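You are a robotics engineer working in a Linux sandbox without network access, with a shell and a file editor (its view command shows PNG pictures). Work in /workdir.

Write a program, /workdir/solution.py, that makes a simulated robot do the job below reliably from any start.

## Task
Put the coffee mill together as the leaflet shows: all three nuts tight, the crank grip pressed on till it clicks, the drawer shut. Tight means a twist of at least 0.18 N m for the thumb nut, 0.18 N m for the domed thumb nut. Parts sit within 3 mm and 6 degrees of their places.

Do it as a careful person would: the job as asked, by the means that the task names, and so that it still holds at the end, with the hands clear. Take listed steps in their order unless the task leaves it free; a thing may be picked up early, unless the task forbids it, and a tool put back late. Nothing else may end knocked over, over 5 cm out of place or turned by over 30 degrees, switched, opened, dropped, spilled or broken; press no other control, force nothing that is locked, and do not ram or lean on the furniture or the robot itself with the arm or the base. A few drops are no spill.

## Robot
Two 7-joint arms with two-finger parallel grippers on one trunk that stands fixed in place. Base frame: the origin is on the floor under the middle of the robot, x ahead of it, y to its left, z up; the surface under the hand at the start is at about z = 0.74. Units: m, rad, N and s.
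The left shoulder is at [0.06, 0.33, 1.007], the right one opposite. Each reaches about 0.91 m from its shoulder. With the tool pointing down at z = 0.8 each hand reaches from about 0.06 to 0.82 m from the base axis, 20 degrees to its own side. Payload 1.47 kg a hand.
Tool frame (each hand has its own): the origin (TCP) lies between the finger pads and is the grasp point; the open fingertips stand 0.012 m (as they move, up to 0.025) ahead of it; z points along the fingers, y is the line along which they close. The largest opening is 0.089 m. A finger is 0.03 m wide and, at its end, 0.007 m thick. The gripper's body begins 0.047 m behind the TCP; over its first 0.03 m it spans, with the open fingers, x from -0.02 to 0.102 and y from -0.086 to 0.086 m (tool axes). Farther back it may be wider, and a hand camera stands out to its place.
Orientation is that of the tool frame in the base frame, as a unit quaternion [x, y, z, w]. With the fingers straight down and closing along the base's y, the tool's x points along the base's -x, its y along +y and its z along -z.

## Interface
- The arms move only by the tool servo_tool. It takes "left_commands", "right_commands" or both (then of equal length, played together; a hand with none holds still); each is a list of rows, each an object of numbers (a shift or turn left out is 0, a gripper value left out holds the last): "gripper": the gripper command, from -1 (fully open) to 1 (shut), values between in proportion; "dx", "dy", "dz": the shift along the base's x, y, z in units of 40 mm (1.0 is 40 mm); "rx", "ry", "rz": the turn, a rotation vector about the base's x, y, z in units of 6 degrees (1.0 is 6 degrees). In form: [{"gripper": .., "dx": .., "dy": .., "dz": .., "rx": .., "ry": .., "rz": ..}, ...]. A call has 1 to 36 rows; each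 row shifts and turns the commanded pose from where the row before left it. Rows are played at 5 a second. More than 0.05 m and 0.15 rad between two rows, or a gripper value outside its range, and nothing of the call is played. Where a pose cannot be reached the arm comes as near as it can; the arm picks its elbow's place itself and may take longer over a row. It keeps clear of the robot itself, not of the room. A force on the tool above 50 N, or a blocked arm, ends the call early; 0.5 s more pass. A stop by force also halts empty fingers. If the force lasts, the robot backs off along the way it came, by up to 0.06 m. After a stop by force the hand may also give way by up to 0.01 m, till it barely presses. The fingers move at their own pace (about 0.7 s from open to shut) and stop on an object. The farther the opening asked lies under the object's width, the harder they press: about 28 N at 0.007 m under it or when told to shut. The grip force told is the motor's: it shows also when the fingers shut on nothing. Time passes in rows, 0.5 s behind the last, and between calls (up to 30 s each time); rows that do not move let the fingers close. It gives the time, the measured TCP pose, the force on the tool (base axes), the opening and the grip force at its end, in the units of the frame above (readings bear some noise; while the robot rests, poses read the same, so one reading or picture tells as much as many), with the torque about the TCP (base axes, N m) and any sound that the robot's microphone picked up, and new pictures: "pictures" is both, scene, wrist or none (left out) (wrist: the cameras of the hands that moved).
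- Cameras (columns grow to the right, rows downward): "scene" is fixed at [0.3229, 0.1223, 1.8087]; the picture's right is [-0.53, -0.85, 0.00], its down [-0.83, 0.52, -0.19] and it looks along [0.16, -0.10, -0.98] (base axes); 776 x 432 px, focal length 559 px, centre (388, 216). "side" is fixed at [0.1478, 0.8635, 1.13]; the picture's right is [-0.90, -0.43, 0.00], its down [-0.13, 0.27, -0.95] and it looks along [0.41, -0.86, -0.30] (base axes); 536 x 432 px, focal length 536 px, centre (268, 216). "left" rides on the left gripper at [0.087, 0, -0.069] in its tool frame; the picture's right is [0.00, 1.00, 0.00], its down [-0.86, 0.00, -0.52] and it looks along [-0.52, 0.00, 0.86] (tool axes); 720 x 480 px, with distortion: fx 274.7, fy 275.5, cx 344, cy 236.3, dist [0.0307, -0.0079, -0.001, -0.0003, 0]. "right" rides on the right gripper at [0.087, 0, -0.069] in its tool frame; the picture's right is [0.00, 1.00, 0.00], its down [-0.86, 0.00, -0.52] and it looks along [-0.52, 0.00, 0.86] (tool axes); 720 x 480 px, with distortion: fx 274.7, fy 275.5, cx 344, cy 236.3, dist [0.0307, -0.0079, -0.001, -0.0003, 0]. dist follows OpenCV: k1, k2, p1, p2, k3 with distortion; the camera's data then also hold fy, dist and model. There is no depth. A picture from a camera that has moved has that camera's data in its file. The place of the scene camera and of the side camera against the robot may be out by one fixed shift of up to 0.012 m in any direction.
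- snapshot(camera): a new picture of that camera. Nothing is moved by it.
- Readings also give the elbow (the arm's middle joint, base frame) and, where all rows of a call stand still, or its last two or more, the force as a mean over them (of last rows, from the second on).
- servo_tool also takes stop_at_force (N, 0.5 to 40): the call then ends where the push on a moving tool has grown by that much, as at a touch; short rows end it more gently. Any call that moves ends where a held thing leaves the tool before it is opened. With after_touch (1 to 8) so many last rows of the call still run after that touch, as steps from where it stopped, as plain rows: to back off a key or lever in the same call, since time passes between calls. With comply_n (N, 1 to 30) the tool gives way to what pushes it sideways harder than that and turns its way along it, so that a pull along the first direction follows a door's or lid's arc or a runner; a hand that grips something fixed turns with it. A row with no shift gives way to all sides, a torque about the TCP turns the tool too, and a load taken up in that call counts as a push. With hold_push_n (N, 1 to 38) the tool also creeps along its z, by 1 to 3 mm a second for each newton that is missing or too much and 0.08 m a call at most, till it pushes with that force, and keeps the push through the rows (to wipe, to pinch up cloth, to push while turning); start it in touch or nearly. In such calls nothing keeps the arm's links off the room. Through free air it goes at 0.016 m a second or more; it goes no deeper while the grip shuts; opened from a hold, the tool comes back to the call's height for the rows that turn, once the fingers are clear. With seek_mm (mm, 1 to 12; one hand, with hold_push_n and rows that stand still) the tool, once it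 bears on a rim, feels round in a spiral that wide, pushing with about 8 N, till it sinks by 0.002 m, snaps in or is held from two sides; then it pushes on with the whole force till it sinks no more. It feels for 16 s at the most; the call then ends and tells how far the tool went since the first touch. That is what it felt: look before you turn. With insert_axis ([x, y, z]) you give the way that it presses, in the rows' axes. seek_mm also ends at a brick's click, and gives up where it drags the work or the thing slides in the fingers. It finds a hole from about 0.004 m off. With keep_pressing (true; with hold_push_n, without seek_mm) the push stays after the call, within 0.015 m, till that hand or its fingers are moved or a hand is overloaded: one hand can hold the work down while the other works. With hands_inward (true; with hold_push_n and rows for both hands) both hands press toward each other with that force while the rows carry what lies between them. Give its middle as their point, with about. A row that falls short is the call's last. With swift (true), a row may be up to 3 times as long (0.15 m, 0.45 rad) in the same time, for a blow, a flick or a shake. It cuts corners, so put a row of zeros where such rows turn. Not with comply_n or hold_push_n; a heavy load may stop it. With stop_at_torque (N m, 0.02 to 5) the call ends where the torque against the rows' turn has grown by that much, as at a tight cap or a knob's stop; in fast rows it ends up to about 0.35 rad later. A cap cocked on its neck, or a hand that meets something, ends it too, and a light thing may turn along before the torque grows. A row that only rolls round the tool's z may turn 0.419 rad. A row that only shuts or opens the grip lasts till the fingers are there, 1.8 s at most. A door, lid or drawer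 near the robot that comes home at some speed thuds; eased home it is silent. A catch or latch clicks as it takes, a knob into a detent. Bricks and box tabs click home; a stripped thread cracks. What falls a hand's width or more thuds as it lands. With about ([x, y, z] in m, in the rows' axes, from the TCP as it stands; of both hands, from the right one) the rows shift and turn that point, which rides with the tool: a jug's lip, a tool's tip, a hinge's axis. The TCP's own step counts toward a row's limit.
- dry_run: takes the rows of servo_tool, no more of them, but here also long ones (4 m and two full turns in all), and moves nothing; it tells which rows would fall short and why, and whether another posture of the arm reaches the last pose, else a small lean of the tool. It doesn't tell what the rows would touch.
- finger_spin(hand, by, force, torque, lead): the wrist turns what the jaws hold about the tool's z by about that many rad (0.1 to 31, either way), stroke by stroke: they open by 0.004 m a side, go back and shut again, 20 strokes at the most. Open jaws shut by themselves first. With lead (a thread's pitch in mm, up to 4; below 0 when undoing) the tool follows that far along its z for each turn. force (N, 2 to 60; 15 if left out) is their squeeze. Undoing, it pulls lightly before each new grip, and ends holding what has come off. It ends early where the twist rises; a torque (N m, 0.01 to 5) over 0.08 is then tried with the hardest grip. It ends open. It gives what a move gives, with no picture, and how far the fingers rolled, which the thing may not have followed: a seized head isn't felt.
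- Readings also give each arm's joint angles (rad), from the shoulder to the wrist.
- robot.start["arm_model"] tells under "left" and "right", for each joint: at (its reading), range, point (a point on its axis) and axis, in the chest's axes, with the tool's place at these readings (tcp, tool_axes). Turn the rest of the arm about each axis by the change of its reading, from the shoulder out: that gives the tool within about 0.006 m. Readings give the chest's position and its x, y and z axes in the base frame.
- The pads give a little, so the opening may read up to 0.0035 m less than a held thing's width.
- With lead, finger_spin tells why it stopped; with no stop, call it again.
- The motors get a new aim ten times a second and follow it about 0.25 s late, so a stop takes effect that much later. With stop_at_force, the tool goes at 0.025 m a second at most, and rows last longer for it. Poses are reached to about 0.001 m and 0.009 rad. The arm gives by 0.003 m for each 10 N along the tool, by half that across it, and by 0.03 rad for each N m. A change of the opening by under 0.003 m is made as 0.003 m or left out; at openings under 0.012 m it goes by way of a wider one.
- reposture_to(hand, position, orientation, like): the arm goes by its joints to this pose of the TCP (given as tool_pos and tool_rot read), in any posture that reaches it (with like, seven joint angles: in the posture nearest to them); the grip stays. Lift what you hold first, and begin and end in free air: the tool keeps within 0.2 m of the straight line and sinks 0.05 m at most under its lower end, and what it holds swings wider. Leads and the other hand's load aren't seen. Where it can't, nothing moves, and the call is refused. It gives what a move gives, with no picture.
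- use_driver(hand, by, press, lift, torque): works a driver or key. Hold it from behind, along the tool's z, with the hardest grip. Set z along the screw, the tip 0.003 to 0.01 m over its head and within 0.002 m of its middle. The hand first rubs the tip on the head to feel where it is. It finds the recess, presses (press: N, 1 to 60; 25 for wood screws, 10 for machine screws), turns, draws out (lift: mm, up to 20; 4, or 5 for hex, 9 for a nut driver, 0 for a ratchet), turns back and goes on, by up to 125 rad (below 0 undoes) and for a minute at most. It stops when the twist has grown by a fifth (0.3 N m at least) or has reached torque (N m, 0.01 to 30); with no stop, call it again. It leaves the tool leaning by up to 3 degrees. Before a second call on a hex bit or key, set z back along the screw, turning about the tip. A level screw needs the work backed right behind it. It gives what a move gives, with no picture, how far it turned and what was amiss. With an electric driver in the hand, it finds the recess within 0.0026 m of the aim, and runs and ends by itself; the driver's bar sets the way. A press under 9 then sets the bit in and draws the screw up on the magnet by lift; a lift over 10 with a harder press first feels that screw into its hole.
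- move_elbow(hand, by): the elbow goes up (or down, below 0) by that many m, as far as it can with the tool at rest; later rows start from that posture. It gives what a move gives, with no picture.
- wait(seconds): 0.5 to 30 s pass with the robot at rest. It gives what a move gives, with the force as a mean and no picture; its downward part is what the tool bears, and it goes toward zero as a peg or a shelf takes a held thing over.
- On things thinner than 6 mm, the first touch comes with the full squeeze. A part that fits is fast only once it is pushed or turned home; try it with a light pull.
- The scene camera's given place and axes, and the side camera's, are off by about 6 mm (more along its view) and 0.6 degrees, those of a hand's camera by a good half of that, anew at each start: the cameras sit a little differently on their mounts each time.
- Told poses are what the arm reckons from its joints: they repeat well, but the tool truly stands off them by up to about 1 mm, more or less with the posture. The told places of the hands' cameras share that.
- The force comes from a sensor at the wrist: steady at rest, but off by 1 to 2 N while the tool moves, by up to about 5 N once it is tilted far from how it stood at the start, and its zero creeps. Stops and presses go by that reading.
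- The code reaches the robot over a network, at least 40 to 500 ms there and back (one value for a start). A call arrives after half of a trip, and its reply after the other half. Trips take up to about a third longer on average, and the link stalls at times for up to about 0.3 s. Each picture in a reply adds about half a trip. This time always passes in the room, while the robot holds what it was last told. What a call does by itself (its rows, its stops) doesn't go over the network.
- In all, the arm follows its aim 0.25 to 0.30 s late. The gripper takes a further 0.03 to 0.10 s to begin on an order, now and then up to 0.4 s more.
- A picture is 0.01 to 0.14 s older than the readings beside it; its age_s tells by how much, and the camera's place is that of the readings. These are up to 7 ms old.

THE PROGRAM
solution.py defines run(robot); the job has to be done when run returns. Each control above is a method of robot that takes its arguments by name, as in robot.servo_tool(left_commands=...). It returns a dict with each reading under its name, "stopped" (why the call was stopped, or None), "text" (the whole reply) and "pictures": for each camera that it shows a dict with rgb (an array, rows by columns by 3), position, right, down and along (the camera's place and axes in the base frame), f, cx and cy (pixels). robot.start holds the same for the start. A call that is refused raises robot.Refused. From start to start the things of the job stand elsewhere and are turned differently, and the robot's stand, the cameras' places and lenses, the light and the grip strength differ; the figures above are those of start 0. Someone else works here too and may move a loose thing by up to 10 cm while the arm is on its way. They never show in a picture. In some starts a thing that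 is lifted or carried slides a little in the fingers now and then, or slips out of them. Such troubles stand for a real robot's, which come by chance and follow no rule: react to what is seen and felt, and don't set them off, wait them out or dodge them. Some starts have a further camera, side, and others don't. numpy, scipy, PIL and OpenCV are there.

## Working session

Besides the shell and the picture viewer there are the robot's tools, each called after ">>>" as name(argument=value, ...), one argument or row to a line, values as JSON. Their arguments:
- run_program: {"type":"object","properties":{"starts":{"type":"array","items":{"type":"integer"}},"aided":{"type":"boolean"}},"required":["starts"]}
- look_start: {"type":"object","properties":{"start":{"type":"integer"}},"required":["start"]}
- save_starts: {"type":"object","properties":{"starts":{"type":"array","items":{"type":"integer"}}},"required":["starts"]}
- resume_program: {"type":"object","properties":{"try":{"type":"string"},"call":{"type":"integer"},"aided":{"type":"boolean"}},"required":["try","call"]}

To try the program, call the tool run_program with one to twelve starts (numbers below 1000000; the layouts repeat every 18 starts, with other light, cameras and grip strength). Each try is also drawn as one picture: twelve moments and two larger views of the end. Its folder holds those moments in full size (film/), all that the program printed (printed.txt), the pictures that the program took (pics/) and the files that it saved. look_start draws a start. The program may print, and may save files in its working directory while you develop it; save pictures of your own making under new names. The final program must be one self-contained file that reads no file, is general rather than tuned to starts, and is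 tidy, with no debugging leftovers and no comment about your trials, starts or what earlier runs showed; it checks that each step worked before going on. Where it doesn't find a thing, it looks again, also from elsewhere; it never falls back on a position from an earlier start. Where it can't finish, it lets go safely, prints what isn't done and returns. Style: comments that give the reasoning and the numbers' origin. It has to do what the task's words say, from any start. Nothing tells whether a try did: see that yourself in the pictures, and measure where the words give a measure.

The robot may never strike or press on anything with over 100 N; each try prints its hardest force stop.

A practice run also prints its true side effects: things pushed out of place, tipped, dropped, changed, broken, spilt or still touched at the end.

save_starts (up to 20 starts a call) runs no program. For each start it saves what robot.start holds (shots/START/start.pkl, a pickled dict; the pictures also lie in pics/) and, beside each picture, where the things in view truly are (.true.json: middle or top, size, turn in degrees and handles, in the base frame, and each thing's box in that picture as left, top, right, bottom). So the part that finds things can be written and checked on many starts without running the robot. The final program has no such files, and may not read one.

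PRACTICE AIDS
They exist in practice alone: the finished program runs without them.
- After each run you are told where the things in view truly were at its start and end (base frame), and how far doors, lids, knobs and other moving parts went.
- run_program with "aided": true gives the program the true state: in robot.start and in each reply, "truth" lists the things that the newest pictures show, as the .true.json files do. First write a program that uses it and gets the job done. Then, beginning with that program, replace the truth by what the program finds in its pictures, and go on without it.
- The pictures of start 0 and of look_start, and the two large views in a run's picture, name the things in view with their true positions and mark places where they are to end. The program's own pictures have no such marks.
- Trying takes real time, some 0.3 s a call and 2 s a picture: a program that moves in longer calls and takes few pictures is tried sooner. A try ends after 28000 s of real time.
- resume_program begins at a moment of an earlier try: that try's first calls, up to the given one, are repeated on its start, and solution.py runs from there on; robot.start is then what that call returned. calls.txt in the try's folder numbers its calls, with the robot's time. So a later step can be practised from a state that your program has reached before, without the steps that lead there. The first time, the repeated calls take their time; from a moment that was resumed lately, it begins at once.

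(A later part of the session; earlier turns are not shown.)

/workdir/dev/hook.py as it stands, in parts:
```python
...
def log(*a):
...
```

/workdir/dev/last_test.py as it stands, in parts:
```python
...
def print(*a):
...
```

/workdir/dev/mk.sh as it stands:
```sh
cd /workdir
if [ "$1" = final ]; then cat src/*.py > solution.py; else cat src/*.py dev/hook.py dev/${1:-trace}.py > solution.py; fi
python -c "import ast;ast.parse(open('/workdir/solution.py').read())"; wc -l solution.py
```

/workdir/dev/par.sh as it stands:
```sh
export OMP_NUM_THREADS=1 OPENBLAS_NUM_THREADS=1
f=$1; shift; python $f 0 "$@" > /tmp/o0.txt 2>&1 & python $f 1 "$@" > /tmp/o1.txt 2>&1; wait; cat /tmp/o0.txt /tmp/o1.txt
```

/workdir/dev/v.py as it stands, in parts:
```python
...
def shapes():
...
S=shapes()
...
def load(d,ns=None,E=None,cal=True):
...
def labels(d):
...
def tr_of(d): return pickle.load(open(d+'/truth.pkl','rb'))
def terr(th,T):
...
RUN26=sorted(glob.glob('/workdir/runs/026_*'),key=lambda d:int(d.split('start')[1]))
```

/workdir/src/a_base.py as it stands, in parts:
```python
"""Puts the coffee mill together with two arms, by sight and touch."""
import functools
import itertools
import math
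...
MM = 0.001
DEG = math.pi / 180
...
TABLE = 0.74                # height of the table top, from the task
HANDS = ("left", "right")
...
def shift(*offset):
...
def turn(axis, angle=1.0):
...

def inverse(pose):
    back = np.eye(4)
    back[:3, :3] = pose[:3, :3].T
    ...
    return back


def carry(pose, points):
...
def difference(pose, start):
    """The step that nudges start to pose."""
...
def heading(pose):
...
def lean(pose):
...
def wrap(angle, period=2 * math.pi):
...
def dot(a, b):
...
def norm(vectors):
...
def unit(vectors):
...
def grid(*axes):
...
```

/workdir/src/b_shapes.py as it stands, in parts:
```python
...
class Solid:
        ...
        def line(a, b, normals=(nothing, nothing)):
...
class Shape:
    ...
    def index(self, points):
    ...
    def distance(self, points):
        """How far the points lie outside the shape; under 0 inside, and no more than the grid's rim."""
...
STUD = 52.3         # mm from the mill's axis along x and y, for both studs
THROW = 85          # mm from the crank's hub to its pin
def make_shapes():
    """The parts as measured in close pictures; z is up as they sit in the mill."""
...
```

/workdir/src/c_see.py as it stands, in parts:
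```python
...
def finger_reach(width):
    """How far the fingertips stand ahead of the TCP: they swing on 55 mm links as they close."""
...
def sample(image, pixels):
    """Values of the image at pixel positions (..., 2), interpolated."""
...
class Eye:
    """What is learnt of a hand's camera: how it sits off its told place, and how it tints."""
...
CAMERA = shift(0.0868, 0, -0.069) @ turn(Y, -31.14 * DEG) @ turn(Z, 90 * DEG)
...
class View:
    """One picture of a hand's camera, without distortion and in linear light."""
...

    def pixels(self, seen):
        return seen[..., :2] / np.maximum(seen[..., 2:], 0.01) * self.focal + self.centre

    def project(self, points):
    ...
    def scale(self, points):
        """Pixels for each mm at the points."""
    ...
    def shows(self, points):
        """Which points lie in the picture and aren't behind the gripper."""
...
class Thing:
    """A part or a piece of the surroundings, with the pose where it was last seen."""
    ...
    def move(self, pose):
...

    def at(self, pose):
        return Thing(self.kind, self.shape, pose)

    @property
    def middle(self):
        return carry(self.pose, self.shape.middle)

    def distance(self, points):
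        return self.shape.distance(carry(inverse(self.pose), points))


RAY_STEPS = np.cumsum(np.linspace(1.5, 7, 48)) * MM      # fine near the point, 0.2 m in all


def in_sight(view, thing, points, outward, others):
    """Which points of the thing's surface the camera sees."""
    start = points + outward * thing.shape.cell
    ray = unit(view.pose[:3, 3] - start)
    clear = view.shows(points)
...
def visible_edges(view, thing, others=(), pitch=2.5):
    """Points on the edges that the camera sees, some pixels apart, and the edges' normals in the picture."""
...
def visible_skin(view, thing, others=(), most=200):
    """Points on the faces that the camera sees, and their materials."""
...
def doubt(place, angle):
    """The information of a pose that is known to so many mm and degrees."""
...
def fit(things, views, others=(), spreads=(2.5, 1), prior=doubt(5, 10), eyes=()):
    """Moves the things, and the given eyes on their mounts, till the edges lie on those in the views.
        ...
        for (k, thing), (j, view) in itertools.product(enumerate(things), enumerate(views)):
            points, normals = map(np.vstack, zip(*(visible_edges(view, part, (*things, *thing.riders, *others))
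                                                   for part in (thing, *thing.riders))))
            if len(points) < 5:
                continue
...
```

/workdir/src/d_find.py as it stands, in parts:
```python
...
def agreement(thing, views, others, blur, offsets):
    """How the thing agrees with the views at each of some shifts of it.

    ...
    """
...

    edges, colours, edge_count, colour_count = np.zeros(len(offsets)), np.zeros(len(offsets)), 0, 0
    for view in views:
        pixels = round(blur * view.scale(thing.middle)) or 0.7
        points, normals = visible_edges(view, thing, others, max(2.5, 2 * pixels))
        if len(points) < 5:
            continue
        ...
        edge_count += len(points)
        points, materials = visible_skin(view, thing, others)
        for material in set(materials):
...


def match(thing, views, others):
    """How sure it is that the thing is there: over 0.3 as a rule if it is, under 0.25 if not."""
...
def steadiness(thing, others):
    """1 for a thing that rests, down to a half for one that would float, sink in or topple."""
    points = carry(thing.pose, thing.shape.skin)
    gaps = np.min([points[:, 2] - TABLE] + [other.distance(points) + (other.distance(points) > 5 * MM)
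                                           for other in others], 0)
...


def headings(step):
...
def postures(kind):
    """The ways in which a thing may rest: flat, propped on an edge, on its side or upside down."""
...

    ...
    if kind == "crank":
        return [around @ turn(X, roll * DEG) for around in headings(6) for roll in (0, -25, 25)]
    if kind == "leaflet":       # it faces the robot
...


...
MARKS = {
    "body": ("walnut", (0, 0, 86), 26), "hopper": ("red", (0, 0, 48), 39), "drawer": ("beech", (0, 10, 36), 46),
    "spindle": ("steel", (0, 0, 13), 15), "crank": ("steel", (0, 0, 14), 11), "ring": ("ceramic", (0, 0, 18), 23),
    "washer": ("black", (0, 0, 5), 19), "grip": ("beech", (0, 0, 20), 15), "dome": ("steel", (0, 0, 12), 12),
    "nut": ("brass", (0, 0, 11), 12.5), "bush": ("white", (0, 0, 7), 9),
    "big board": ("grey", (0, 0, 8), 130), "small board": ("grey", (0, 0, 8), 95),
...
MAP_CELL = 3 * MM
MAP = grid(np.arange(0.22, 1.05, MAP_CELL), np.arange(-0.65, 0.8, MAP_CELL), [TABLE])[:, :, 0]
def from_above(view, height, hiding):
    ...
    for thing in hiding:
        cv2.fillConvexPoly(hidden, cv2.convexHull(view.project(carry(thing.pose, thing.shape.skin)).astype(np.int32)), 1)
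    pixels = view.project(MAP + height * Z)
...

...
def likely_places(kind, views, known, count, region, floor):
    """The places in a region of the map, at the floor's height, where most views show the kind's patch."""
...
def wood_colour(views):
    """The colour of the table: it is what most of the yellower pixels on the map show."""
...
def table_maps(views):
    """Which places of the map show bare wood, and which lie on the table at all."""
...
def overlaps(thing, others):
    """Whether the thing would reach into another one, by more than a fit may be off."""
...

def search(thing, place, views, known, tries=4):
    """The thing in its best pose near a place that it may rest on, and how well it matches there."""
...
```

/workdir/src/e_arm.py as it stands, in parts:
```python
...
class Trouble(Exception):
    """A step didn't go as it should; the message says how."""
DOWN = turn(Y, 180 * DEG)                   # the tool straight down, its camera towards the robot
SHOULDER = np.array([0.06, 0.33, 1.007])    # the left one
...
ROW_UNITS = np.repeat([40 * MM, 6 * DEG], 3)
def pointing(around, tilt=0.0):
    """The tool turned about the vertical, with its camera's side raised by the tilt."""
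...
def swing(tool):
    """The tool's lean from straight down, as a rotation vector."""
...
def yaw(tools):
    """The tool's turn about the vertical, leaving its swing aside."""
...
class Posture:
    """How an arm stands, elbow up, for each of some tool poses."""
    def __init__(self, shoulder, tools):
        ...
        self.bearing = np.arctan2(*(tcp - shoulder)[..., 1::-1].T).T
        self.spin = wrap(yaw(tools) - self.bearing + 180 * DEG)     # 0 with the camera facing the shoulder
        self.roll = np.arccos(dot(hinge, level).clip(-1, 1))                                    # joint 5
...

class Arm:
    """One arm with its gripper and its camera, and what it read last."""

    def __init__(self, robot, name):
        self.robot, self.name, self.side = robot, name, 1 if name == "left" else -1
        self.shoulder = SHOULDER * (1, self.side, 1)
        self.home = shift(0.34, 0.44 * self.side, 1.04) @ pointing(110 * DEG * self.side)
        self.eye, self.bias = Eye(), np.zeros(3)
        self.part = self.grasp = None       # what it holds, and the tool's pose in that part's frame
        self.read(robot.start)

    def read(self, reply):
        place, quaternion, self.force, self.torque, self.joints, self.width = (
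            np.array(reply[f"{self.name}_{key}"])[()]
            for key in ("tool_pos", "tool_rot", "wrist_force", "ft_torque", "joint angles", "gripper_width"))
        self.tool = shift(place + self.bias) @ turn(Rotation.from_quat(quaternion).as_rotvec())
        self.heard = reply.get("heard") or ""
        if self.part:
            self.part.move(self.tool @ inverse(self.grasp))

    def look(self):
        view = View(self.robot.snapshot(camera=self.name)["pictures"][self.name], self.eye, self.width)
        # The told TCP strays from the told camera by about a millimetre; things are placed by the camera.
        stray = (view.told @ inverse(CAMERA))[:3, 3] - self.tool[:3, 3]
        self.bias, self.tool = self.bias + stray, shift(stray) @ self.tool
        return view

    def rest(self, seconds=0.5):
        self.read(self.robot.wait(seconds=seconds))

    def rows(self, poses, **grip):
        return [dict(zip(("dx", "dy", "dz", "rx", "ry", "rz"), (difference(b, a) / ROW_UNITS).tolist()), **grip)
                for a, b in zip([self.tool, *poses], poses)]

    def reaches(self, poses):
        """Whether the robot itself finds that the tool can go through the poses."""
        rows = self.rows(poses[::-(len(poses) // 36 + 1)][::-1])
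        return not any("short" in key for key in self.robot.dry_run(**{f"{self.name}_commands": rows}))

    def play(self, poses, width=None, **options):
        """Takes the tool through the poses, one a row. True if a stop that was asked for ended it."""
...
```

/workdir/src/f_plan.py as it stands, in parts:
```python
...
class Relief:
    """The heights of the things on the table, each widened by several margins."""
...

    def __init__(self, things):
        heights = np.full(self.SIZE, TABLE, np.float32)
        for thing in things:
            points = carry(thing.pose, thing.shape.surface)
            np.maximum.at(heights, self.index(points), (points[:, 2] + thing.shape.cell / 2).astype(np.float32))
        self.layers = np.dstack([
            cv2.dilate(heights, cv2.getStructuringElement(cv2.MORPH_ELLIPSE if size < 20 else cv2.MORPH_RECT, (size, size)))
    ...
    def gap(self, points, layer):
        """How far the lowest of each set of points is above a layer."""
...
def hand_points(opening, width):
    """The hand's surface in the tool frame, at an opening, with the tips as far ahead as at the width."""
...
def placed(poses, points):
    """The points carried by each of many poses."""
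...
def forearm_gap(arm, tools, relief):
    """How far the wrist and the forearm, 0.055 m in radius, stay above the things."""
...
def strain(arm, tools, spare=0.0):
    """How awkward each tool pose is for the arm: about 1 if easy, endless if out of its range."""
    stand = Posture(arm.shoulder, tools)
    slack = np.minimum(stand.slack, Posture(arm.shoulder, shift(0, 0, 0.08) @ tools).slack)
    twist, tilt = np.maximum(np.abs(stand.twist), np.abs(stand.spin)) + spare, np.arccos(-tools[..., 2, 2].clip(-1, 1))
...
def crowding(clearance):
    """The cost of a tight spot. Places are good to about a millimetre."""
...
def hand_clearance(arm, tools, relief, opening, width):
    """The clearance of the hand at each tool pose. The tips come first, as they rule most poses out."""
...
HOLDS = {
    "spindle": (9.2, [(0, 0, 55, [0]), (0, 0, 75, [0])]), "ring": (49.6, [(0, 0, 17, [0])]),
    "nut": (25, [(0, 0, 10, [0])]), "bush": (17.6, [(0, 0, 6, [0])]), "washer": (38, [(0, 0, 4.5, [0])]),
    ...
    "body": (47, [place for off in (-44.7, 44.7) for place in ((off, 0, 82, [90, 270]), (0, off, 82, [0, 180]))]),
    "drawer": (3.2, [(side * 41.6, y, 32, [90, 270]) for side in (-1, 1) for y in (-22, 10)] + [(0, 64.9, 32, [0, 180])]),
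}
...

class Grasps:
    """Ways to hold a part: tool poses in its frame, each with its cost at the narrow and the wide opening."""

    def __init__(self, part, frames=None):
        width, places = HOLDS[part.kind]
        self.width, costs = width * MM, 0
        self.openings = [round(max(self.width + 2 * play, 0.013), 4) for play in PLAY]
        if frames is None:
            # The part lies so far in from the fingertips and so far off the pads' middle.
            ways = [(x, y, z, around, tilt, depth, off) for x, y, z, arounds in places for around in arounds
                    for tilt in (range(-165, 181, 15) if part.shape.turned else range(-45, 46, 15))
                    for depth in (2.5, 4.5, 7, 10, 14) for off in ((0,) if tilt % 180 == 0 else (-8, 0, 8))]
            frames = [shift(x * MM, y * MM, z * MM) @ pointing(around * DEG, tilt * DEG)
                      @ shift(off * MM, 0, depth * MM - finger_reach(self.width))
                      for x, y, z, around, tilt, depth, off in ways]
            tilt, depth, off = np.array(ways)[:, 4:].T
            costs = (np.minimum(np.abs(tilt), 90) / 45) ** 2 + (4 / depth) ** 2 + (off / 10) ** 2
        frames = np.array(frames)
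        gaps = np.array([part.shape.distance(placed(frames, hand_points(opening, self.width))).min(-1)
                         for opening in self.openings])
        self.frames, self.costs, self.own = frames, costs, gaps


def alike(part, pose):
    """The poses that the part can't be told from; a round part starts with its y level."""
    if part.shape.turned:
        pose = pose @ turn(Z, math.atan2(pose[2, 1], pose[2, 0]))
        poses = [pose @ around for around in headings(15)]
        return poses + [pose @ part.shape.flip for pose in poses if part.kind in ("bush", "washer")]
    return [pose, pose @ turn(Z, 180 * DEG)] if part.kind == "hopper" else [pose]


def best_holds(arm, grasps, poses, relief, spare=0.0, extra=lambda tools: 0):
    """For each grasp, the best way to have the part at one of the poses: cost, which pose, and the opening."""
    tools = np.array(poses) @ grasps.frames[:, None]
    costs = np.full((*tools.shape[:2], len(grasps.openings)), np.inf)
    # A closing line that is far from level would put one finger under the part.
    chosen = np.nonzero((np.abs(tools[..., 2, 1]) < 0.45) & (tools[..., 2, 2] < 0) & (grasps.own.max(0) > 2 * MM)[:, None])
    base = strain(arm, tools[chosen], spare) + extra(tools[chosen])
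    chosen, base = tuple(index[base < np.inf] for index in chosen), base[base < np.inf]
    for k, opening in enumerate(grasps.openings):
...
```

View /workdir/view/a.png

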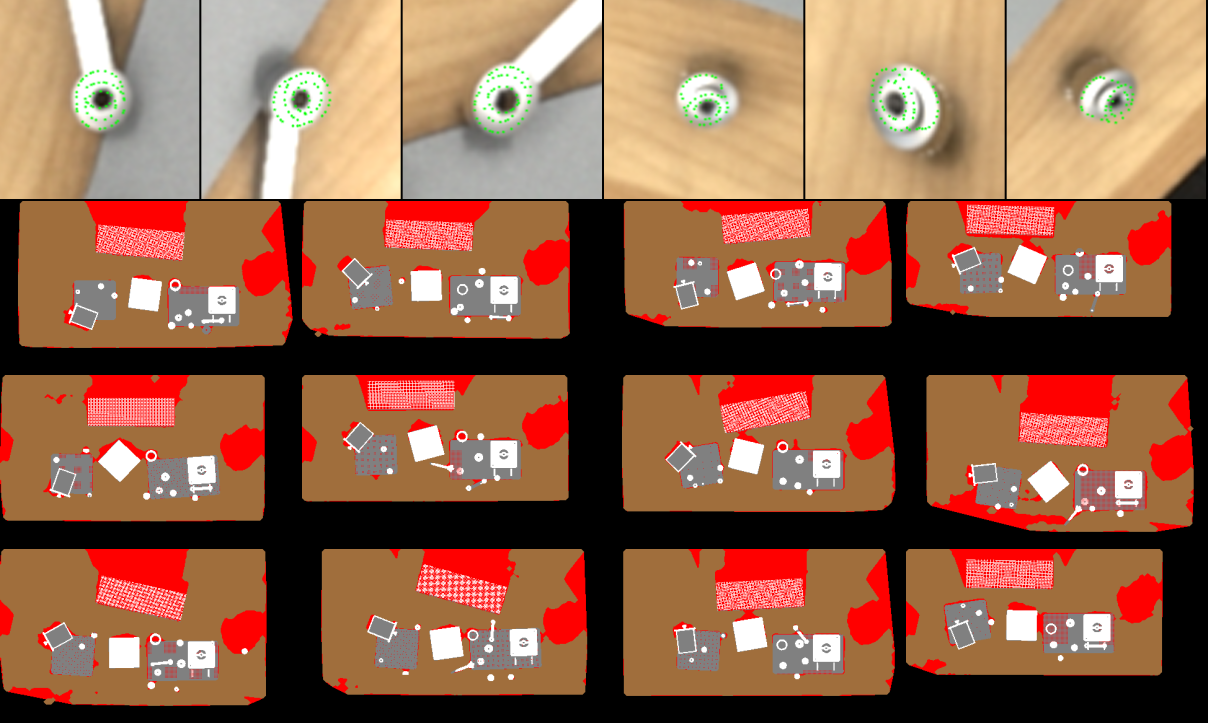

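```bash
cd /workdir; for r in 022 023 024; do echo "== $r"; f=runs/${r}_start3/solution.py; [ -f $f ] && sed -n '/^def run/,$p' $f | cut -c1-220; done | head -60; grep -n "stop\b\|stopped\|asked" runs/013_start3/log.txt | head -3 | cut -c1-400; tail -22 runs/018_start3/log.txt | cut -c1-170
```

```text
== 022
def run(robot):
    b=Bot(robot); h='left'
    b.snap('scene'); print([(t['name'],t['centre']) for t in b.truth if 'nut' in t['name']])
    n=[A(t['centre']) for t in b.truth if t['name']=='thumb nut' and t['centre'][2]<0.8][0]
    go(b,h,[n[0],n[1],0.95],tool(D(90)),g=G(0.045)); go(b,h,[n[0],n[1],0.777]); grip(b,h,0); rel(b,h,[0,0,0.15]); go(b,h,[0.42,0.42,0.93]); go(b,h,[0.42,0.42,0.771]); grip(b,h,0.045); rel(b,h,[0,0,0.15])
    c,a=find(b,'coffee mill body'); s,da=find(b,'grounds drawer')
    loc=A([-0.041,-0.024,0]); p=s+Rz(da)@loc; p[2]=0.92
    go(b,h,p,tool(da+D(90)),g=G(0.024)); p[2]=0.83; go(b,h,p); p[2]=0.797; go(b,h,p,stop_at_force=4); grip(b,h,0); b.snap(h,'s1')
    z0=b.pose(h)[0][2]
    p[2]=0.9; go(b,h,p); rest(b,h); yaws(b,'grounds drawer')
    def at(y,z): q=c+Rz(a)@(loc+A([0,y,0])); q[2]=z0-0.748+z; return q
    go(b,h,at(-0.16,0.87),tool(a+D(90))); go(b,h,at(-0.145,0.756)); b.snap(h,'s2'); yaws(b,'grounds drawer')
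    go(b,h,at(-0.062,0.756),stop_at_force=4); b.snap(h,'s3');yaws(b,'grounds drawer','coffee mill body')
    rel(b,h,[0,0,-0.008],stop_at_force=2); yaws(b,'grounds drawer')
    grip(b,h,0.02); rel(b,h,[0,0,0.05]); yaws(b,'grounds drawer')
    def pt(y,z): q=c+Rz(a)@A([0,y,0]); q[2]=z; return q
    go(b,h,pt(-0.17,0.85),g=G(0.04)); go(b,h,pt(-0.17,0.795)); b.snap(h,'s4')
    go(b,h,pt(-0.10,0.795),stop_at_force=4); yaws(b,'grounds drawer','coffee mill body')
    for k in range(14):
        serv(b,h,[{'dy':-0.05}]); yaws(b,'grounds drawer','coffee mill body')
    go(b,h,pt(-0.15,0.795)); b.snap(h,'s5'); rel(b,h,[0,0,0.2])
== 023
def run(robot):
    b=Bot(robot); h='left'
    c,a=find(b,'coffee mill body')
    def pt(y,z): q=c+Rz(a)@A([0,y,0]); q[2]=z; return q
    go(b,h,pt(-0.14,0.88),tool(a+D(90),D(-20)),g=1); go(b,h,pt(-0.14,0.792)); b.snap(h,'s4')
    go(b,h,pt(-0.115,0.792),stop_at_force=4); yaws(b,'grounds drawer','coffee mill body')
    for k in range(12):
        o=serv(b,h,[{'dy':-0.035}]); yaws(b,'grounds drawer','coffee mill body')
        if o[h+'_wrist_force'][1]>9: break
    go(b,h,pt(-0.15,0.795)); b.snap(h,'s5'); rel(b,h,[0,0,0.2])
    go(b,h,pt(-0.14,0.86)+A([0.12,0,0]),tool(D(10),D(60))); b.snap(h,'s6')
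== 024
def run(robot):
    b=Bot(robot); h='left'
    b.take(robot.reposture_to(hand=h,position=[0.44,0.33,1.0],orientation=list(Rot.from_matrix(tool(D(60))).as_quat()),like=[0.1,-0.39,-0.1,2.3,0,1.2,-1.57]))
    go(b,h,[0.41,0.2,1.0],tool(D(5),D(-25)),g=-1); go(b,h,[0.41,0.2,0.83]); b.snap(h,'s0')
    go(b,h,[0.41,0.2,0.80],tool(D(5),D(-35))); b.snap(h,'s1')
    go(b,h,[0.41,0.2,1.0]); go(b,h,[0.53,0.32,1.0],tool(D(-90),D(-25)));  go(b,h,[0.53,0.28,0.82]); b.snap(h,'s2')
31:   > 227.3 stopped in row 6 (left hand): the torque grew by the amount asked; the commanded pose is now the measured one [0.585, 0.1718, 0.8563] F [-1.6, 0.7, 1.9] T [0.11, -0.02, -0.04] w 0.0239 16.1 {"left joints allow a turn about the tool's z of": [4.189, -2.618], 'stopped in row 6 (left hand)': 'the torque grew by the amount asked; the commanded pose is now the measured one'}
40:   > 228.5 stopped in row 3 (left hand): the torque grew by the amount asked; the commanded pose is now the measured one [0.5851, 0.1718, 0.8563] F [0.0, 0.5, 0.0] T [-0.13, 0.0, -0.11] w 0.0239 27.0 {"left joints allow a turn about the tool's z of": [4.189, -2.618], 'stopped in row 3 (left hand)': 'the torque grew by the amount asked; the commanded pose is now the measured one'}
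43:   > 229.6 stopped in row 3 (left hand): the torque grew by the amount asked; the commanded pose is now the measured one [0.5852, 0.1718, 0.8563] F [-0.4, 0.1, 0.3] T [-0.08, -0.11, -0.2] w 0.0239 27.3 {"left joints allow a turn about the tool's z of": [4.189, -2.618], 'stopped in row 3 (left hand)': 'the torque grew by the amount asked; the commanded pose is now the measured one'}
[('burr spindle', [0.532, 0.12, 0.864], -161.0, 0), ('crank', [0.529, 0.078, 0.903], -93.0, 0), ('domed thumb nut', [0.532, 0.12, 0.923], -173.0, 0)]
   > 463.2 None [0.5326, 0.1205, 0.9466] F [-0.2, 0.0, -0.1] T [-0.01, -0.05, 0.0] w 0.0344 0.1 {"left joints allow a turn about the tool's z of": [1.047, -5.411]}
   > 464.4 None [0.5325, 0.1206, 0.9465] F [0.0, 0.1, -0.4] T [-0.02, -0.02, 0.0] w 0.0344 0.1 {"left joints allow a turn about the tool's z of": [1.745, -4.712]}
   > 465.6 None [0.5325, 0.1206, 0.9465] F [-0.2, -0.1, -0.4] T [0.0, -0.02, 0.0] w 0.0248 28.3 {"left joints allow a turn about the tool's z of": [1.745, -4.712]}
   > 466.3 None [0.5324, 0.1206, 0.9465] F [-0.3, -0.4, -0.2] T [0.06, -0.04, 0.01] w 0.0248 28.3 {"left joints allow a turn about the tool's z of": [1.745, -4.363]}
[0.3, -0.5, 0.6]
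   > 467.1 None [0.5324, 0.1206, 0.9465] F [-0.3, -0.4, -0.2] T [0.05, -0.04, 0.05] w 0.0248 27.8 {"left joints allow a turn about the tool's z of": [1.745, -4.363]}
[-0.3, -0.3, 0.6]
   > 467.9 None [0.5324, 0.1206, 0.9465] F [0.0, -0.3, -0.4] T [-0.01, -0.03, 0.09] w 0.0248 27.5 {"left joints allow a turn about the tool's z of": [1.571, -4.887]}
[-0.8, -0.1, 0.7]
   > 468.7 None [0.5324, 0.1205, 0.9465] F [0.0, -0.7, -0.1] T [0.04, -0.02, 0.13] w 0.0248 27.9 {"left joints allow a turn about the tool's z of": [1.571, -4.538]}
[-1.2, 0.1, 0.4]
   > 469.4 None [0.5325, 0.1205, 0.9465] F [0.6, -0.8, -0.4] T [-0.04, -0.05, 0.16] w 0.0248 28.1 {"left joints allow a turn about the tool's z of": [1.571, -4.538]}
[-2.0, 0.1, 0.4]
   > 470.2 None [0.5326, 0.1204, 0.9465] F [0.2, -0.6, 0.0] T [0.01, -0.03, 0.21] w 0.0248 27.9 {"left joints allow a turn about the tool's z of": [1.571, -5.061]}
[-2.3, 0.0, 0.6]
   > 471.0 None [0.5326, 0.1203, 0.9465] F [-0.1, -0.6, -0.2] T [0.02, -0.05, 0.27] w 0.0248 28.1 {"left joints allow a turn about the tool's z of": [1.396, -4.712]}
[-2.6, 0.1, 0.6]
   > 471.8 None [0.5327, 0.1202, 0.9465] F [0.4, -0.5, 0.0] T [-0.01, 0.0, 0.27] w 0.0248 27.9 {"left joints allow a turn about the tool's z of": [1.396, -4.712]}
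[-3.0, -0.2, 0.5]
[('coffee mill body', [0.532, 0.12, 0.791], 179.0, 0), ('burr spindle', [0.532, 0.12, 0.864], -166.0, 0), ('crank', [0.525, 0.078, 0.903], -99.0, 0), ('domed thumb nut', 
   > 472.8 None [0.5327, 0.1202, 0.9465] F [-0.2, 0.0, -0.1] T [0.01, -0.05, 0.0] w 0.036 0.1 {"left joints allow a turn about the tool's z of": [1.396, -4.712]}
```

```bash
cd /workdir; cp -r src /tmp/src_ctx4; python - <<'E'
import re
def sub(f,a,b,n=1):
    s=open(f).read(); assert s.count(a)>=1,(f,a); open(f,'w').write(s.replace(a,b) if n==0 else s.replace(a,b,n))
sub('src/a_base.py','import functools\n','import copy\nimport functools\n')
sub('src/a_base.py','''def inverse(pose):''','''def raised(pose, height):
    return shift(0, 0, height) @ pose


def inverse(pose):''')
# things carry their riders
sub('src/c_see.py','''    def at(self, pose):
        return Thing(self.kind, self.shape, pose)

    @property
    def middle(self):
        return carry(self.pose, self.shape.middle)
''','''    def at(self, pose):
        twin = Thing(self.kind, self.shape, self.pose)
        twin.riders = [rider.at(rider.pose) for rider in self.riders]
        twin.move(pose)
        return twin

    @property
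    def parts(self):
        return [self, *self.riders]

    @property
    def middle(self):
        return carry(self.pose, self.shape.middle)

    @property
    def skin(self):
        return carry(self.pose, self.shape.skin)
''')
sub('src/c_see.py','''            points, normals = map(np.vstack, zip(*(visible_edges(view, part, (*things, *thing.riders, *others))
                                                   for part in (thing, *thing.riders))))
''','''            points, normals = map(np.vstack, zip(*(visible_edges(view, part, (*thing.parts, *others))
                                                   for part in thing.parts)))
''')
sub('src/c_see.py','''    def pixels(self, seen):''','''    def from_tool(self):
        """The same picture in the tool's frame, where a held part stands still."""
        view = copy.copy(self)
        view.told = CAMERA
        return view

    def pixels(self, seen):''')
sub('src/d_find.py','''    for view in views:
        pixels = round(blur * view.scale(thing.middle)) or 0.7
        points, normals = visible_edges(view, thing, others, max(2.5, 2 * pixels))
''','''    others = (*others, *thing.parts)
    for view, part in itertools.product(views, thing.parts):
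        pixels = round(blur * view.scale(thing.middle)) or 0.7
        points, normals = visible_edges(view, part, others, max(2.5, 2 * pixels))
''')
sub('src/d_find.py','points, materials = visible_skin(view, thing, others)','points, materials = visible_skin(view, part, others)')
sub('src/d_find.py','''    points = carry(thing.pose, thing.shape.skin)
    gaps''','''    points = thing.skin
    gaps''')
sub('src/d_find.py','view.project(carry(thing.pose, thing.shape.skin))','view.project(thing.skin)')
sub('src/d_find.py','''        return [around @ turn(X, roll * DEG) for around in headings(6) for roll in (0, -25, 25)]''',
'''        slants = [np.eye(4)] + [turn(axis, side * DEG) for axis in (25 * X, 9 * Y) for side in (-1, 1)]
        return [around @ slant for around in headings(6) for slant in slants]''')
s=open('src/d_find.py').read()
s=s[:s.index('def search(')]+'''def twins(thing):
    """The thing's pose, and the one that is most easily taken for it."""
    if thing.shape.turned:
        return [thing.pose, thing.pose @ thing.shape.flip]
    return [thing.pose, thing.pose @ shift(THROW * MM, 0, 0) @ turn(Z, 180 * DEG)][:2 if thing.kind == "crank" else 1]


def footing(thing):
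    """The place under the thing's patch, low enough that the thing is still tried at its own height."""
    mark = carry(thing.pose, np.array(MARKS[thing.kind][1]) * MM)
    return np.r_[mark[:2], max(TABLE, thing.skin[:, 2].min() - 8 * MM)]


def shifts(reach, step, levels=(0,)):
    span = np.arange(-reach, reach + 1, step)
    return grid(span, span, levels).reshape(-1, 3) * MM


def best_shift(thing, views, known, blur, offsets):
    """The thing at the one of the shifts that agrees best with the views, after its score."""
    edges, count, colour = agreement(thing, views, known, blur, offsets)
    scores = (edges - 0.04 * count) * colour
    return scores.max(), thing.at(shift(offsets[scores.argmax()]) @ thing.pose)


def best_first(pairs):
    return sorted(pairs, key=lambda pair: -pair[0])


def search(thing, place, views, known, tries=4, hunches=()):
    """How well the thing matches in its best pose near a place that it may rest on, and the thing there."""
    _, mark, radius = MARKS[thing.kind]
    # reach and step of the shifts (mm), heights that it may rest on, blur to bridge the steps
    reach, step, levels, blur = (150, 10, [0], 6) if radius > 50 else (28, 4, [0, 8], 2.2) if radius > 25 \\
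        else (9, 3, [0, 4, 8, 15], 1.3)
    offsets = shifts(reach, step, levels)
    shown = [view.shows(place + mark[2] * MM * Z + offsets).mean() for view in views]
    ranks = np.argsort([-share / norm(view.pose[:3, 3] - place) for share, view in zip(shown, views)])
    views = [views[k] for k in ranks[:8 if radius > 50 else 5] if shown[k] > 0.1]
    if not views:
        return 0, thing
    known = [other for other in known if norm(other.middle - place) < other.shape.radius + 0.15 + reach * MM]
    guesses = []
    for posture in postures(thing.kind):
        centre, lowest = carry(posture, np.array(mark) * MM), carry(posture, thing.shape.skin)[:, 2].min()
        pose = shift(place - (centre[0], centre[1], lowest)) @ posture
        guesses.append(best_shift(thing.at(pose), views[:6 if radius > 50 else 4], known, blur, offsets))
    fitted = []
    for level in [guess for _, guess in best_first(guesses)[:tries]] + [thing.at(pose) for pose in hunches]:
        fitted.append((fit([level], views, known, (2 * blur, blur, 0.7), doubt((step, step, 1), (0.3, 0.3, 15))), level))
        if radius < 50 and thing.kind != "body":
            free = thing.at(level.pose)
            fitted.append((0.93 * fit([free], views, known, (1.5, 0.7), doubt(5, 15)), free))
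    fitted = best_first((max(evidence, 1) * steadiness(guess, known), guess) for evidence, guess in fitted
                        if not overlaps(guess, known))
    return (match(fitted[0][1], views, known), fitted[0][1]) if fitted else (0, thing)


SURE, LIKELY, FAINT = 0.42, 0.27, 0.14      # matches: no need to go on, enough from close by, worth a closer look


def seek(thing, views, known, region, floor=TABLE):
    """The thing at its likeliest places in a region of the map, each after its match, best first."""
    found = [(0, thing)]
    for place in likely_places(thing.kind, views, known, 12 if MARKS[thing.kind][2] < 25 else 3, region, floor):
        found.append(search(thing, place, views, known))
        if found[-1][0] > SURE:
            break
    return best_first(found)


LEVEL = doubt((5, 5, 0.2), (0.05, 0.05, 4))     # what is known beforehand of a thing that stands on the table


def trace(thing, views, known):
    """Like search, for a thing that stands level and has at most been pushed by 0.12 m and turned a little."""
    guesses = [best_shift(thing.at(thing.pose @ turn(Z, angle * DEG)), views, known, 4, shifts(120, 6))
               for angle in range(-40, 41, 5)]
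    fitted = best_first((fit([guess], views, known, (6, 3, 1), LEVEL), guess) for _, guess in best_first(guesses)[:4])
    return match(fitted[0][1], views, known), fitted[0][1]


def fit_held(part, grasp, views):
    """How a held part sits in the fingers, from pictures of their own camera: its match, and the grasp."""
    views, start = [view.from_tool() for view in views], inverse(grasp)
    pads = (finger_reach(views[0].width) - 6 * MM) * Z
    # The pads centre the part and square it up; it can only slide between them, and swing about their line.
    lever = np.eye(6)
    lever[:3, 3:] = np.cross(pads - start[:3, 3], np.eye(3))
    prior = lever.T @ doubt((1.5, 0.7, 1.5), (1, 4, 2.5)) @ lever
    fitted = []
    for slide, swing_by in [(0, 0), (5, 0), (-4, 0), (0, 12), (0, -12)]:
        guess = part.at(shift(pads + slide * MM * Z) @ turn(Y, swing_by * DEG) @ shift(-pads) @ start)
        fitted.append((fit([guess], views, (), (2.5, 1.2, 0.7), prior) * (0.85 if slide or swing_by else 1), guess))
    best = best_first(fitted)[0][1]
    return match(best, views, ()), inverse(best.pose)
'''
open('src/d_find.py','w').write(s)
E
python - <<'E'
import numpy as np
r=np.array([1.,2,3]); w=np.array([.1,.5,-.3]); print(np.cross(r,np.eye(3))@w, np.cross(w,r))
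E
cat > /tmp/s8.py <<'E'
exec(open('/workdir/dev/v.py').read())
np.set_printoptions(precision=1,suppress=True,linewidth=170)
for d in RUN26[int(sys.argv[1])::2]:
    E={h:Eye() for h in HANDS}; T=tr_of(d); L=labels(d)
    al,El,Er,bare,top=pickle.load(open(d+'/all.pkl','rb'))
    E['left'].__dict__.update(El); E['right'].__dict__.update(Er)
    known=[Thing(k,S[k],p) for k,p in al]; body=known[0]; oth=known[1:]
    if abs(terr(body,T)[1][1])>90: body.move(body.pose@turn(Z,np.pi))
    n=[i for i in range(12,len(L),3) if L[i][0]=='body'][0]
    V=load(d,[*range(12),n,n+1,n+2],E,False); fit([body],V[12:],oth,(2,1),LEVEL); out=[]
    for i,v in enumerate(V):
        c=carry(inverse(body.pose),v.pose[:3,3]); side=np.sign(c[1])
        el=math.degrees(math.atan2(abs(c[1])-0.0625,math.hypot(c[0],c[2]-0.04)))
        if el<22: continue
        a,b=body,body.at(body.pose@turn(Z,np.pi))
        ea,eb=(agreement(t,[v],oth,0,np.zeros((1,3))) for t in (a,b))
        pts=carry(body.pose,grid(np.arange(-38,39,4),[62.5*side],np.arange(16,50,3)).reshape(-1,3)*MM); pts2=carry(body.pose,grid([-58,-55,-52,-49,49,52,55,58],[62.5*side],np.arange(16,50,3)).reshape(-1,3)*MM)
        if v.shows(pts).mean()<0.7 or v.shows(pts2).mean()<0.7: continue
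        br=[np.median(sample(v.light,v.project(p[v.shows(p)])).sum(-1)) for p in (pts,pts2)]
        out.append(f"{'c' if i>11 else ''}{'OPEN' if side<0 else 'wall'} {el:.0f}: {ea[0][0]-eb[0][0]:.0f}/{ea[1]-eb[1]} b{br[0]/br[1]:.2f}")
    print(d[-2:],' | '.join(out),flush=True)
E
time timeout 570 sh dev/par.sh /tmp/s8.py
```

```text
[ 2.1 -0.6 -0.3] [ 2.1 -0.6 -0.3]
t0 cwall 35: -3/-42 b1.21
t2 wall 29: -8/-31 b1.09 | wall 26: -4/-18 b0.93 | cwall 33: -13/-45 b1.03
t5 wall 40: -1/-22 b1.39 | OPEN 28: 12/33 b0.23
t7 OPEN 29: 5/34 b0.35 | OPEN 24: -2/13 b0.38 | OPEN 26: 10/19 b0.36 | wall 37: 9/-22 b0.95 | wall 27: 3/-19 b0.95 | wall 26: -1/-25 b0.91 | wall 51: 0/-21 b0.96 | cwall 30: 1/-45 b1.06 | cOPEN 39: 17/49 b0.44
t9 cwall 25: 1/-27 b0.95
14 cOPEN 33: 16/42 b0.79
t1 
t4 OPEN 34: 12/29 b0.72 | OPEN 24: 6/51 b0.67 | OPEN 48: 11/24 b0.71
t6 wall 35: 1/-23 b0.78 | OPEN 26: 15/35 b0.25 | OPEN 29: 19/33 b0.43 | OPEN 39: 11/20 b0.34 | cwall 42: 9/-66 b1.24
t8 wall 42: -9/-34 b1.16 | OPEN 33: 11/29 b0.41 | OPEN 26: 14/32 b0.40 | OPEN 30: 16/25 b0.31 | cwall 36: -11/-46 b1.16 | cOPEN 34: 21/46 b0.41
12 cwall 27: -3/-46 b1.05
15 OPEN 25: 17/34 b0.66 | OPEN 30: 6/20 b0.63
real	0m7.078s
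user	0m10.225s
sys	0m1.418s
```

```bash
cd /workdir; python - <<'E'
def sub(f,a,b):
    s=open(f).read(); assert s.count(a)==1,(f,a,s.count(a)); open(f,'w').write(s.replace(a,b))
sub('src/d_find.py','''def fit_held(''','''def openness(body, views, known):
    """How much the body's front looks like the drawer's slot: it has edges, and is darker than the wall beside it."""
    edges, count, _ = agreement(body, views, known, 0, np.zeros((1, 3)))
    slot, wall = (carry(body.pose, grid(xs, [-62.5], range(16, 50, 3)).reshape(-1, 3) * MM)
                  for xs in (range(-38, 39, 4), (-58, -54, -50, 50, 54, 58)))
    front = max(views, key=lambda view: -unit(carry(inverse(body.pose), view.pose[:3, 3]))[1])
    slot, wall = (np.median(sample(front.light, front.project(points)).sum(-1)) + 1e-3 for points in (slot, wall))
    return math.log(wall / slot) + 0.04 * (edges[0] - 0.15 * count)


def fit_held(''')
s=open('src/e_arm.py').read()
s=s[:s.index('class Arm:')]+'''class Arm:
    """One arm with its gripper and its camera, and what it read last."""

    def __init__(self, robot, name):
        self.robot, self.name, self.side = robot, name, 1 if name == "left" else -1
        self.shoulder = SHOULDER * (1, self.side, 1)
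        self.home = shift(0.34, 0.44 * self.side, 1.04) @ pointing(110 * DEG * self.side)
        self.eye, self.bias, self.heard = Eye(), np.zeros(3), ""
        self.part = self.grasp = None       # what it holds, and the tool's pose in that part's frame
        self.read(robot.start)

    def ask(self, control, **arguments):
        try:
            return getattr(self.robot, control)(**arguments)
        except self.robot.Refused as refusal:
            raise Trouble(f"{control} was refused: {refusal}") from refusal

    def read(self, reply):
        place, quaternion, self.force, self.torque, self.joints, self.width = (
            np.array(reply[f"{self.name}_{key}"])[()]
            for key in ("tool_pos", "tool_rot", "wrist_force", "ft_torque", "joint angles", "gripper_width"))
        self.tool = shift(place + self.bias) @ turn(Rotation.from_quat(quaternion).as_rotvec())
        self.heard += str(reply.get("heard") or "")
        if self.part:
            self.hold(self.part, self.grasp)

    def hold(self, part, grasp):
        self.part, self.grasp = part, grasp
        part.move(self.tool @ inverse(grasp))

    def look(self):
        view = View(self.ask("snapshot", camera=self.name)["pictures"][self.name], self.eye, self.width)
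        # The told TCP strays from the told camera by about a millimetre; things are placed by the camera.
        stray = (view.told @ inverse(CAMERA))[:3, 3] - self.tool[:3, 3]
        self.bias, self.tool = self.bias + stray, shift(stray) @ self.tool
        return view

    def rows(self, steps, width=None):
        grip = {} if width is None else {"gripper": max(1 - float(width) / 0.0445, -1)}
        return [dict(zip(("dx", "dy", "dz", "rx", "ry", "rz"), (step / ROW_UNITS).tolist()), **grip) for step in steps]

    def steps(self, poses):
        return [difference(b, a) for a, b in zip([self.tool, *poses], poses)]

    def reaches(self, poses):
        """Whether the robot itself finds that the tool can go through the poses."""
        rows = self.rows(self.steps(poses[::-(len(poses) // 36 + 1)][::-1]))
        return not any("short" in key for key in self.ask("dry_run", **{f"{self.name}_commands": rows}))

    def send(self, steps, width=None, **options):
        """Shifts and turns the tool by the steps, one a row. True if a stop that was asked for ended it."""
        rows = self.rows(steps, width)
        for first in range(0, len(rows), 36):
            reply = self.ask("servo_tool", **{f"{self.name}_commands": rows[first:first + 36]}, **options)
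            self.read(reply)
            if reply["stopped"] and "asked" not in reply["stopped"]:
                raise Trouble(reply["stopped"])
            if any("out of reach" in key for key in reply):
                raise Trouble(f"the {self.name} arm can't reach there")
            if reply["stopped"]:
                return True
        return False

    def play(self, poses, width=None, **options):
        return self.send(self.steps(poses), width, **options)

    def path(self, start, goal, step, unwind=False):
        """Poses on the straight way, a row apart.

        Joint 7 ends 5 degrees short of a half turn to either side; with unwind the tool turns
        the way round that keeps off that gap.
        """
        way, sway, spin = goal[:3, 3] - start[:3, 3], swing(goal) - swing(start), wrap(yaw(goal) - yaw(start))
        if unwind:
            first, last = Posture(self.shoulder, start), Posture(self.shoulder, goal)
            spin = last.bearing - first.bearing + last.spin - first.spin
        count = int(max(norm(way) / step, (abs(spin) + norm(sway)) / 0.14)) + 1
        return [shift(start[:3, 3] + share * way) @ turn(swing(start) + share * sway) @ pointing(yaw(start) + share * spin)
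                for share in np.arange(1, count + 1) / count]

    def move(self, goal, width=None, step=25 * MM, **options):
        return self.play(self.path(self.tool, goal, step), width, **options)

    def rise(self, height):
        self.move(raised(self.tool, height), step=min(height / 4, 15 * MM))

    def feel(self, goal, force=4, step=4 * MM):
        """Moves slowly till it touches something: the reading is off by up to 2 N on the way."""
        return self.move(goal, step=step, stop_at_force=force)

    def settle(self, goal):
        """The joints move in steps of about a millimetre at the tool, so this takes a few goes."""
        for _ in range(4):
            if norm(difference(goal, self.tool) * (1, 1, 0.3, 0.08, 0.08, 0.08)) < 0.6 * MM:
                return
            self.move(goal, step=10 * MM)

    def unwind(self):
        """Brings elbow and wrist back to the posture that the plans reckon with."""
        if max(abs(self.joints[2]), abs(self.joints[4])) > 0.3:
            # Joints 2, 4 and 6 as they stand at home with the elbow straight up.
            like = [-0.37, -0.62, 0, 2.38, 0, 1.38, -1.6]
            self.read(self.ask("reposture_to", hand=self.name, position=self.home[:3, 3].tolist(), like=like,
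                               orientation=Rotation.from_matrix(self.home[:3, :3]).as_quat().tolist()))

    def grip(self, width):
        self.send([np.zeros(6)], width)

    def let_go(self, width):
        self.part = None
        self.grip(width)

    def holds(self, kind):
        """Whether the fingers stand at the part's width; the pads give by up to 3.5 mm."""
        width = HOLDS[kind][0] * MM
        return max(width - 4 * MM, 1.5 * MM) < self.width < width + 3 * MM
'''
open('src/e_arm.py','w').write(s)
sub('src/e_arm.py','# 0 with the camera facing the shoulder','# 0 with the camera on the far side')
sub('src/f_plan.py','''    def __init__(self, things):
        heights = np.full(self.SIZE, TABLE, np.float32)
        for thing in things:
            points = carry(thing.pose, thing.shape.surface)
            np.maximum.at(heights, self.index(points), (points[:, 2] + thing.shape.cell / 2).astype(np.float32))
''','''    def __init__(self, clouds):
        heights = np.full(self.SIZE, TABLE, np.float32)
        for points in clouds:
            np.maximum.at(heights, self.index(points), points[:, 2].astype(np.float32))
''')
sub('src/f_plan.py','Posture(arm.shoulder, shift(0, 0, 0.08) @ tools)','Posture(arm.shoulder, raised(tools, 0.08))')
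sub('src/f_plan.py','for y in (-22, 10)]','for y in (-24, 10)]')
s=open('src/f_plan.py').read()
s=s[:s.index('class Grasps:')]+'''class Grasps:
    """Ways to hold a part: tool poses in its frame, their costs, and how far the open hand keeps from it."""

    def __init__(self, part, only=None):
        width, places = HOLDS[part.kind]
        self.width = width * MM
        self.openings = np.array([round(max(self.width + 2 * play, 0.013), 4) for play in PLAY])
        # The part lies so far in from the fingertips and so far off the pads' middle.
        ways = [(x, y, z, around, tilt, depth, off) for x, y, z, arounds in places for around in arounds
                for tilt in (range(-165, 181, 15) if part.shape.turned else range(-45, 46, 15))
                for depth in (2.5, 4.5, 7, 10, 14) for off in ((0,) if tilt % 180 == 0 else (-8, 0, 8))]
        self.frames = np.array([shift(x * MM, y * MM, z * MM) @ pointing(around * DEG, tilt * DEG)
                                @ shift(off * MM, 0, depth * MM - finger_reach(self.width))
                                for x, y, z, around, tilt, depth, off in ways] if only is None else [only])
        tilt, depth, off = np.array(ways)[:, 4:].T
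        self.costs = (np.minimum(np.abs(tilt), 90) / 45) ** 2 + (4 / depth) ** 2 + (off / 10) ** 2
        self.own = np.array([part.shape.distance(placed(self.frames, hand_points(opening, self.width))).min(-1)
                             for opening in self.openings])
        if only is not None:
            self.costs, self.own = np.zeros(1), self.own.clip(3 * MM)


def alike(part, pose):
    """The poses that the part can't be told from; a round part starts with its y level."""
    if part.shape.turned:
        pose = pose @ turn(Z, math.atan2(pose[2, 1], pose[2, 0]))
        poses = [pose @ around for around in headings(15)]
        return poses + [pose @ part.shape.flip for pose in poses if part.kind in ("bush", "washer")]
    return [pose, pose @ turn(Z, 180 * DEG)] if part.kind == "hopper" else [pose]


class Holds:
    """For each arm and each grasp, the best way to have a part at one of some poses, and its cost."""

    def __init__(self, arms, grasps, poses, relief, spare=0.0):
        self.poses, self.openings = poses, grasps.openings
        tools = np.array(poses) @ grasps.frames[:, None]
        self.table = np.full((len(arms), *tools.shape[:2], len(PLAY)), np.inf)
        # A closing line that is far from level would put one finger under the part.
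        sound = (np.abs(tools[..., 2, 1]) < 0.45) & (tools[..., 2, 2] < 0) & (grasps.own.max(0) > 2 * MM)[:, None]
        for arm, costs in zip(arms, self.table):
            strains = np.full(sound.shape, np.inf)
            strains[sound] = strain(arm, tools[sound], spare)
            chosen = np.nonzero(strains < np.inf)
            for k, opening in enumerate(grasps.openings):
                clearance = hand_clearance(arm, tools[chosen], relief, opening, grasps.width)
                costs[(*chosen, k)] = strains[chosen] + crowding(clearance) + 0.3 * crowding(grasps.own[k, chosen[0]])
        self.costs = self.table.min((2, 3))

    def way(self, choice):
        """The part's pose and the hand's opening for a choice of (arm, grasp)."""
        pose, opening = cheapest(self.table[choice])
        return self.poses[pose], self.openings[opening]


def cheapest(costs):
    return np.unravel_index(costs.argmin(), costs.shape)
'''
open('src/f_plan.py','w').write(s)
E
cat > src/g_bench.py <<'E'


# ---------------------------------------------------------------- looking and moving over the table

OPEN = 0.089
# The first look round, for the left hand: the place aimed at, the tool's turn from facing away from the
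# shoulder, and its tilt. The right hand's is its mirror image about y = 0.12, the middle of the work.
SURVEY = [(0.66, 0.44, 28, -5), (0.52, 0.40, 95, 10), (0.68, 0.34, 170, 28), (0.44, 0.26, 200, 18),
          (0.56, 0.22, 275, 5), (0.70, 0.24, 332, -22)]
# In the order of the search: a thing that is found hides its place from those that may be taken for it.
FIXTURES = ("leaflet", "big board", "small board")
PARTS = ("hopper", "drawer", "ring", "washer", "nut", "nut", "crank", "spindle", "grip", "dome", "bush")


def aimed(target, around, tilt, distance):
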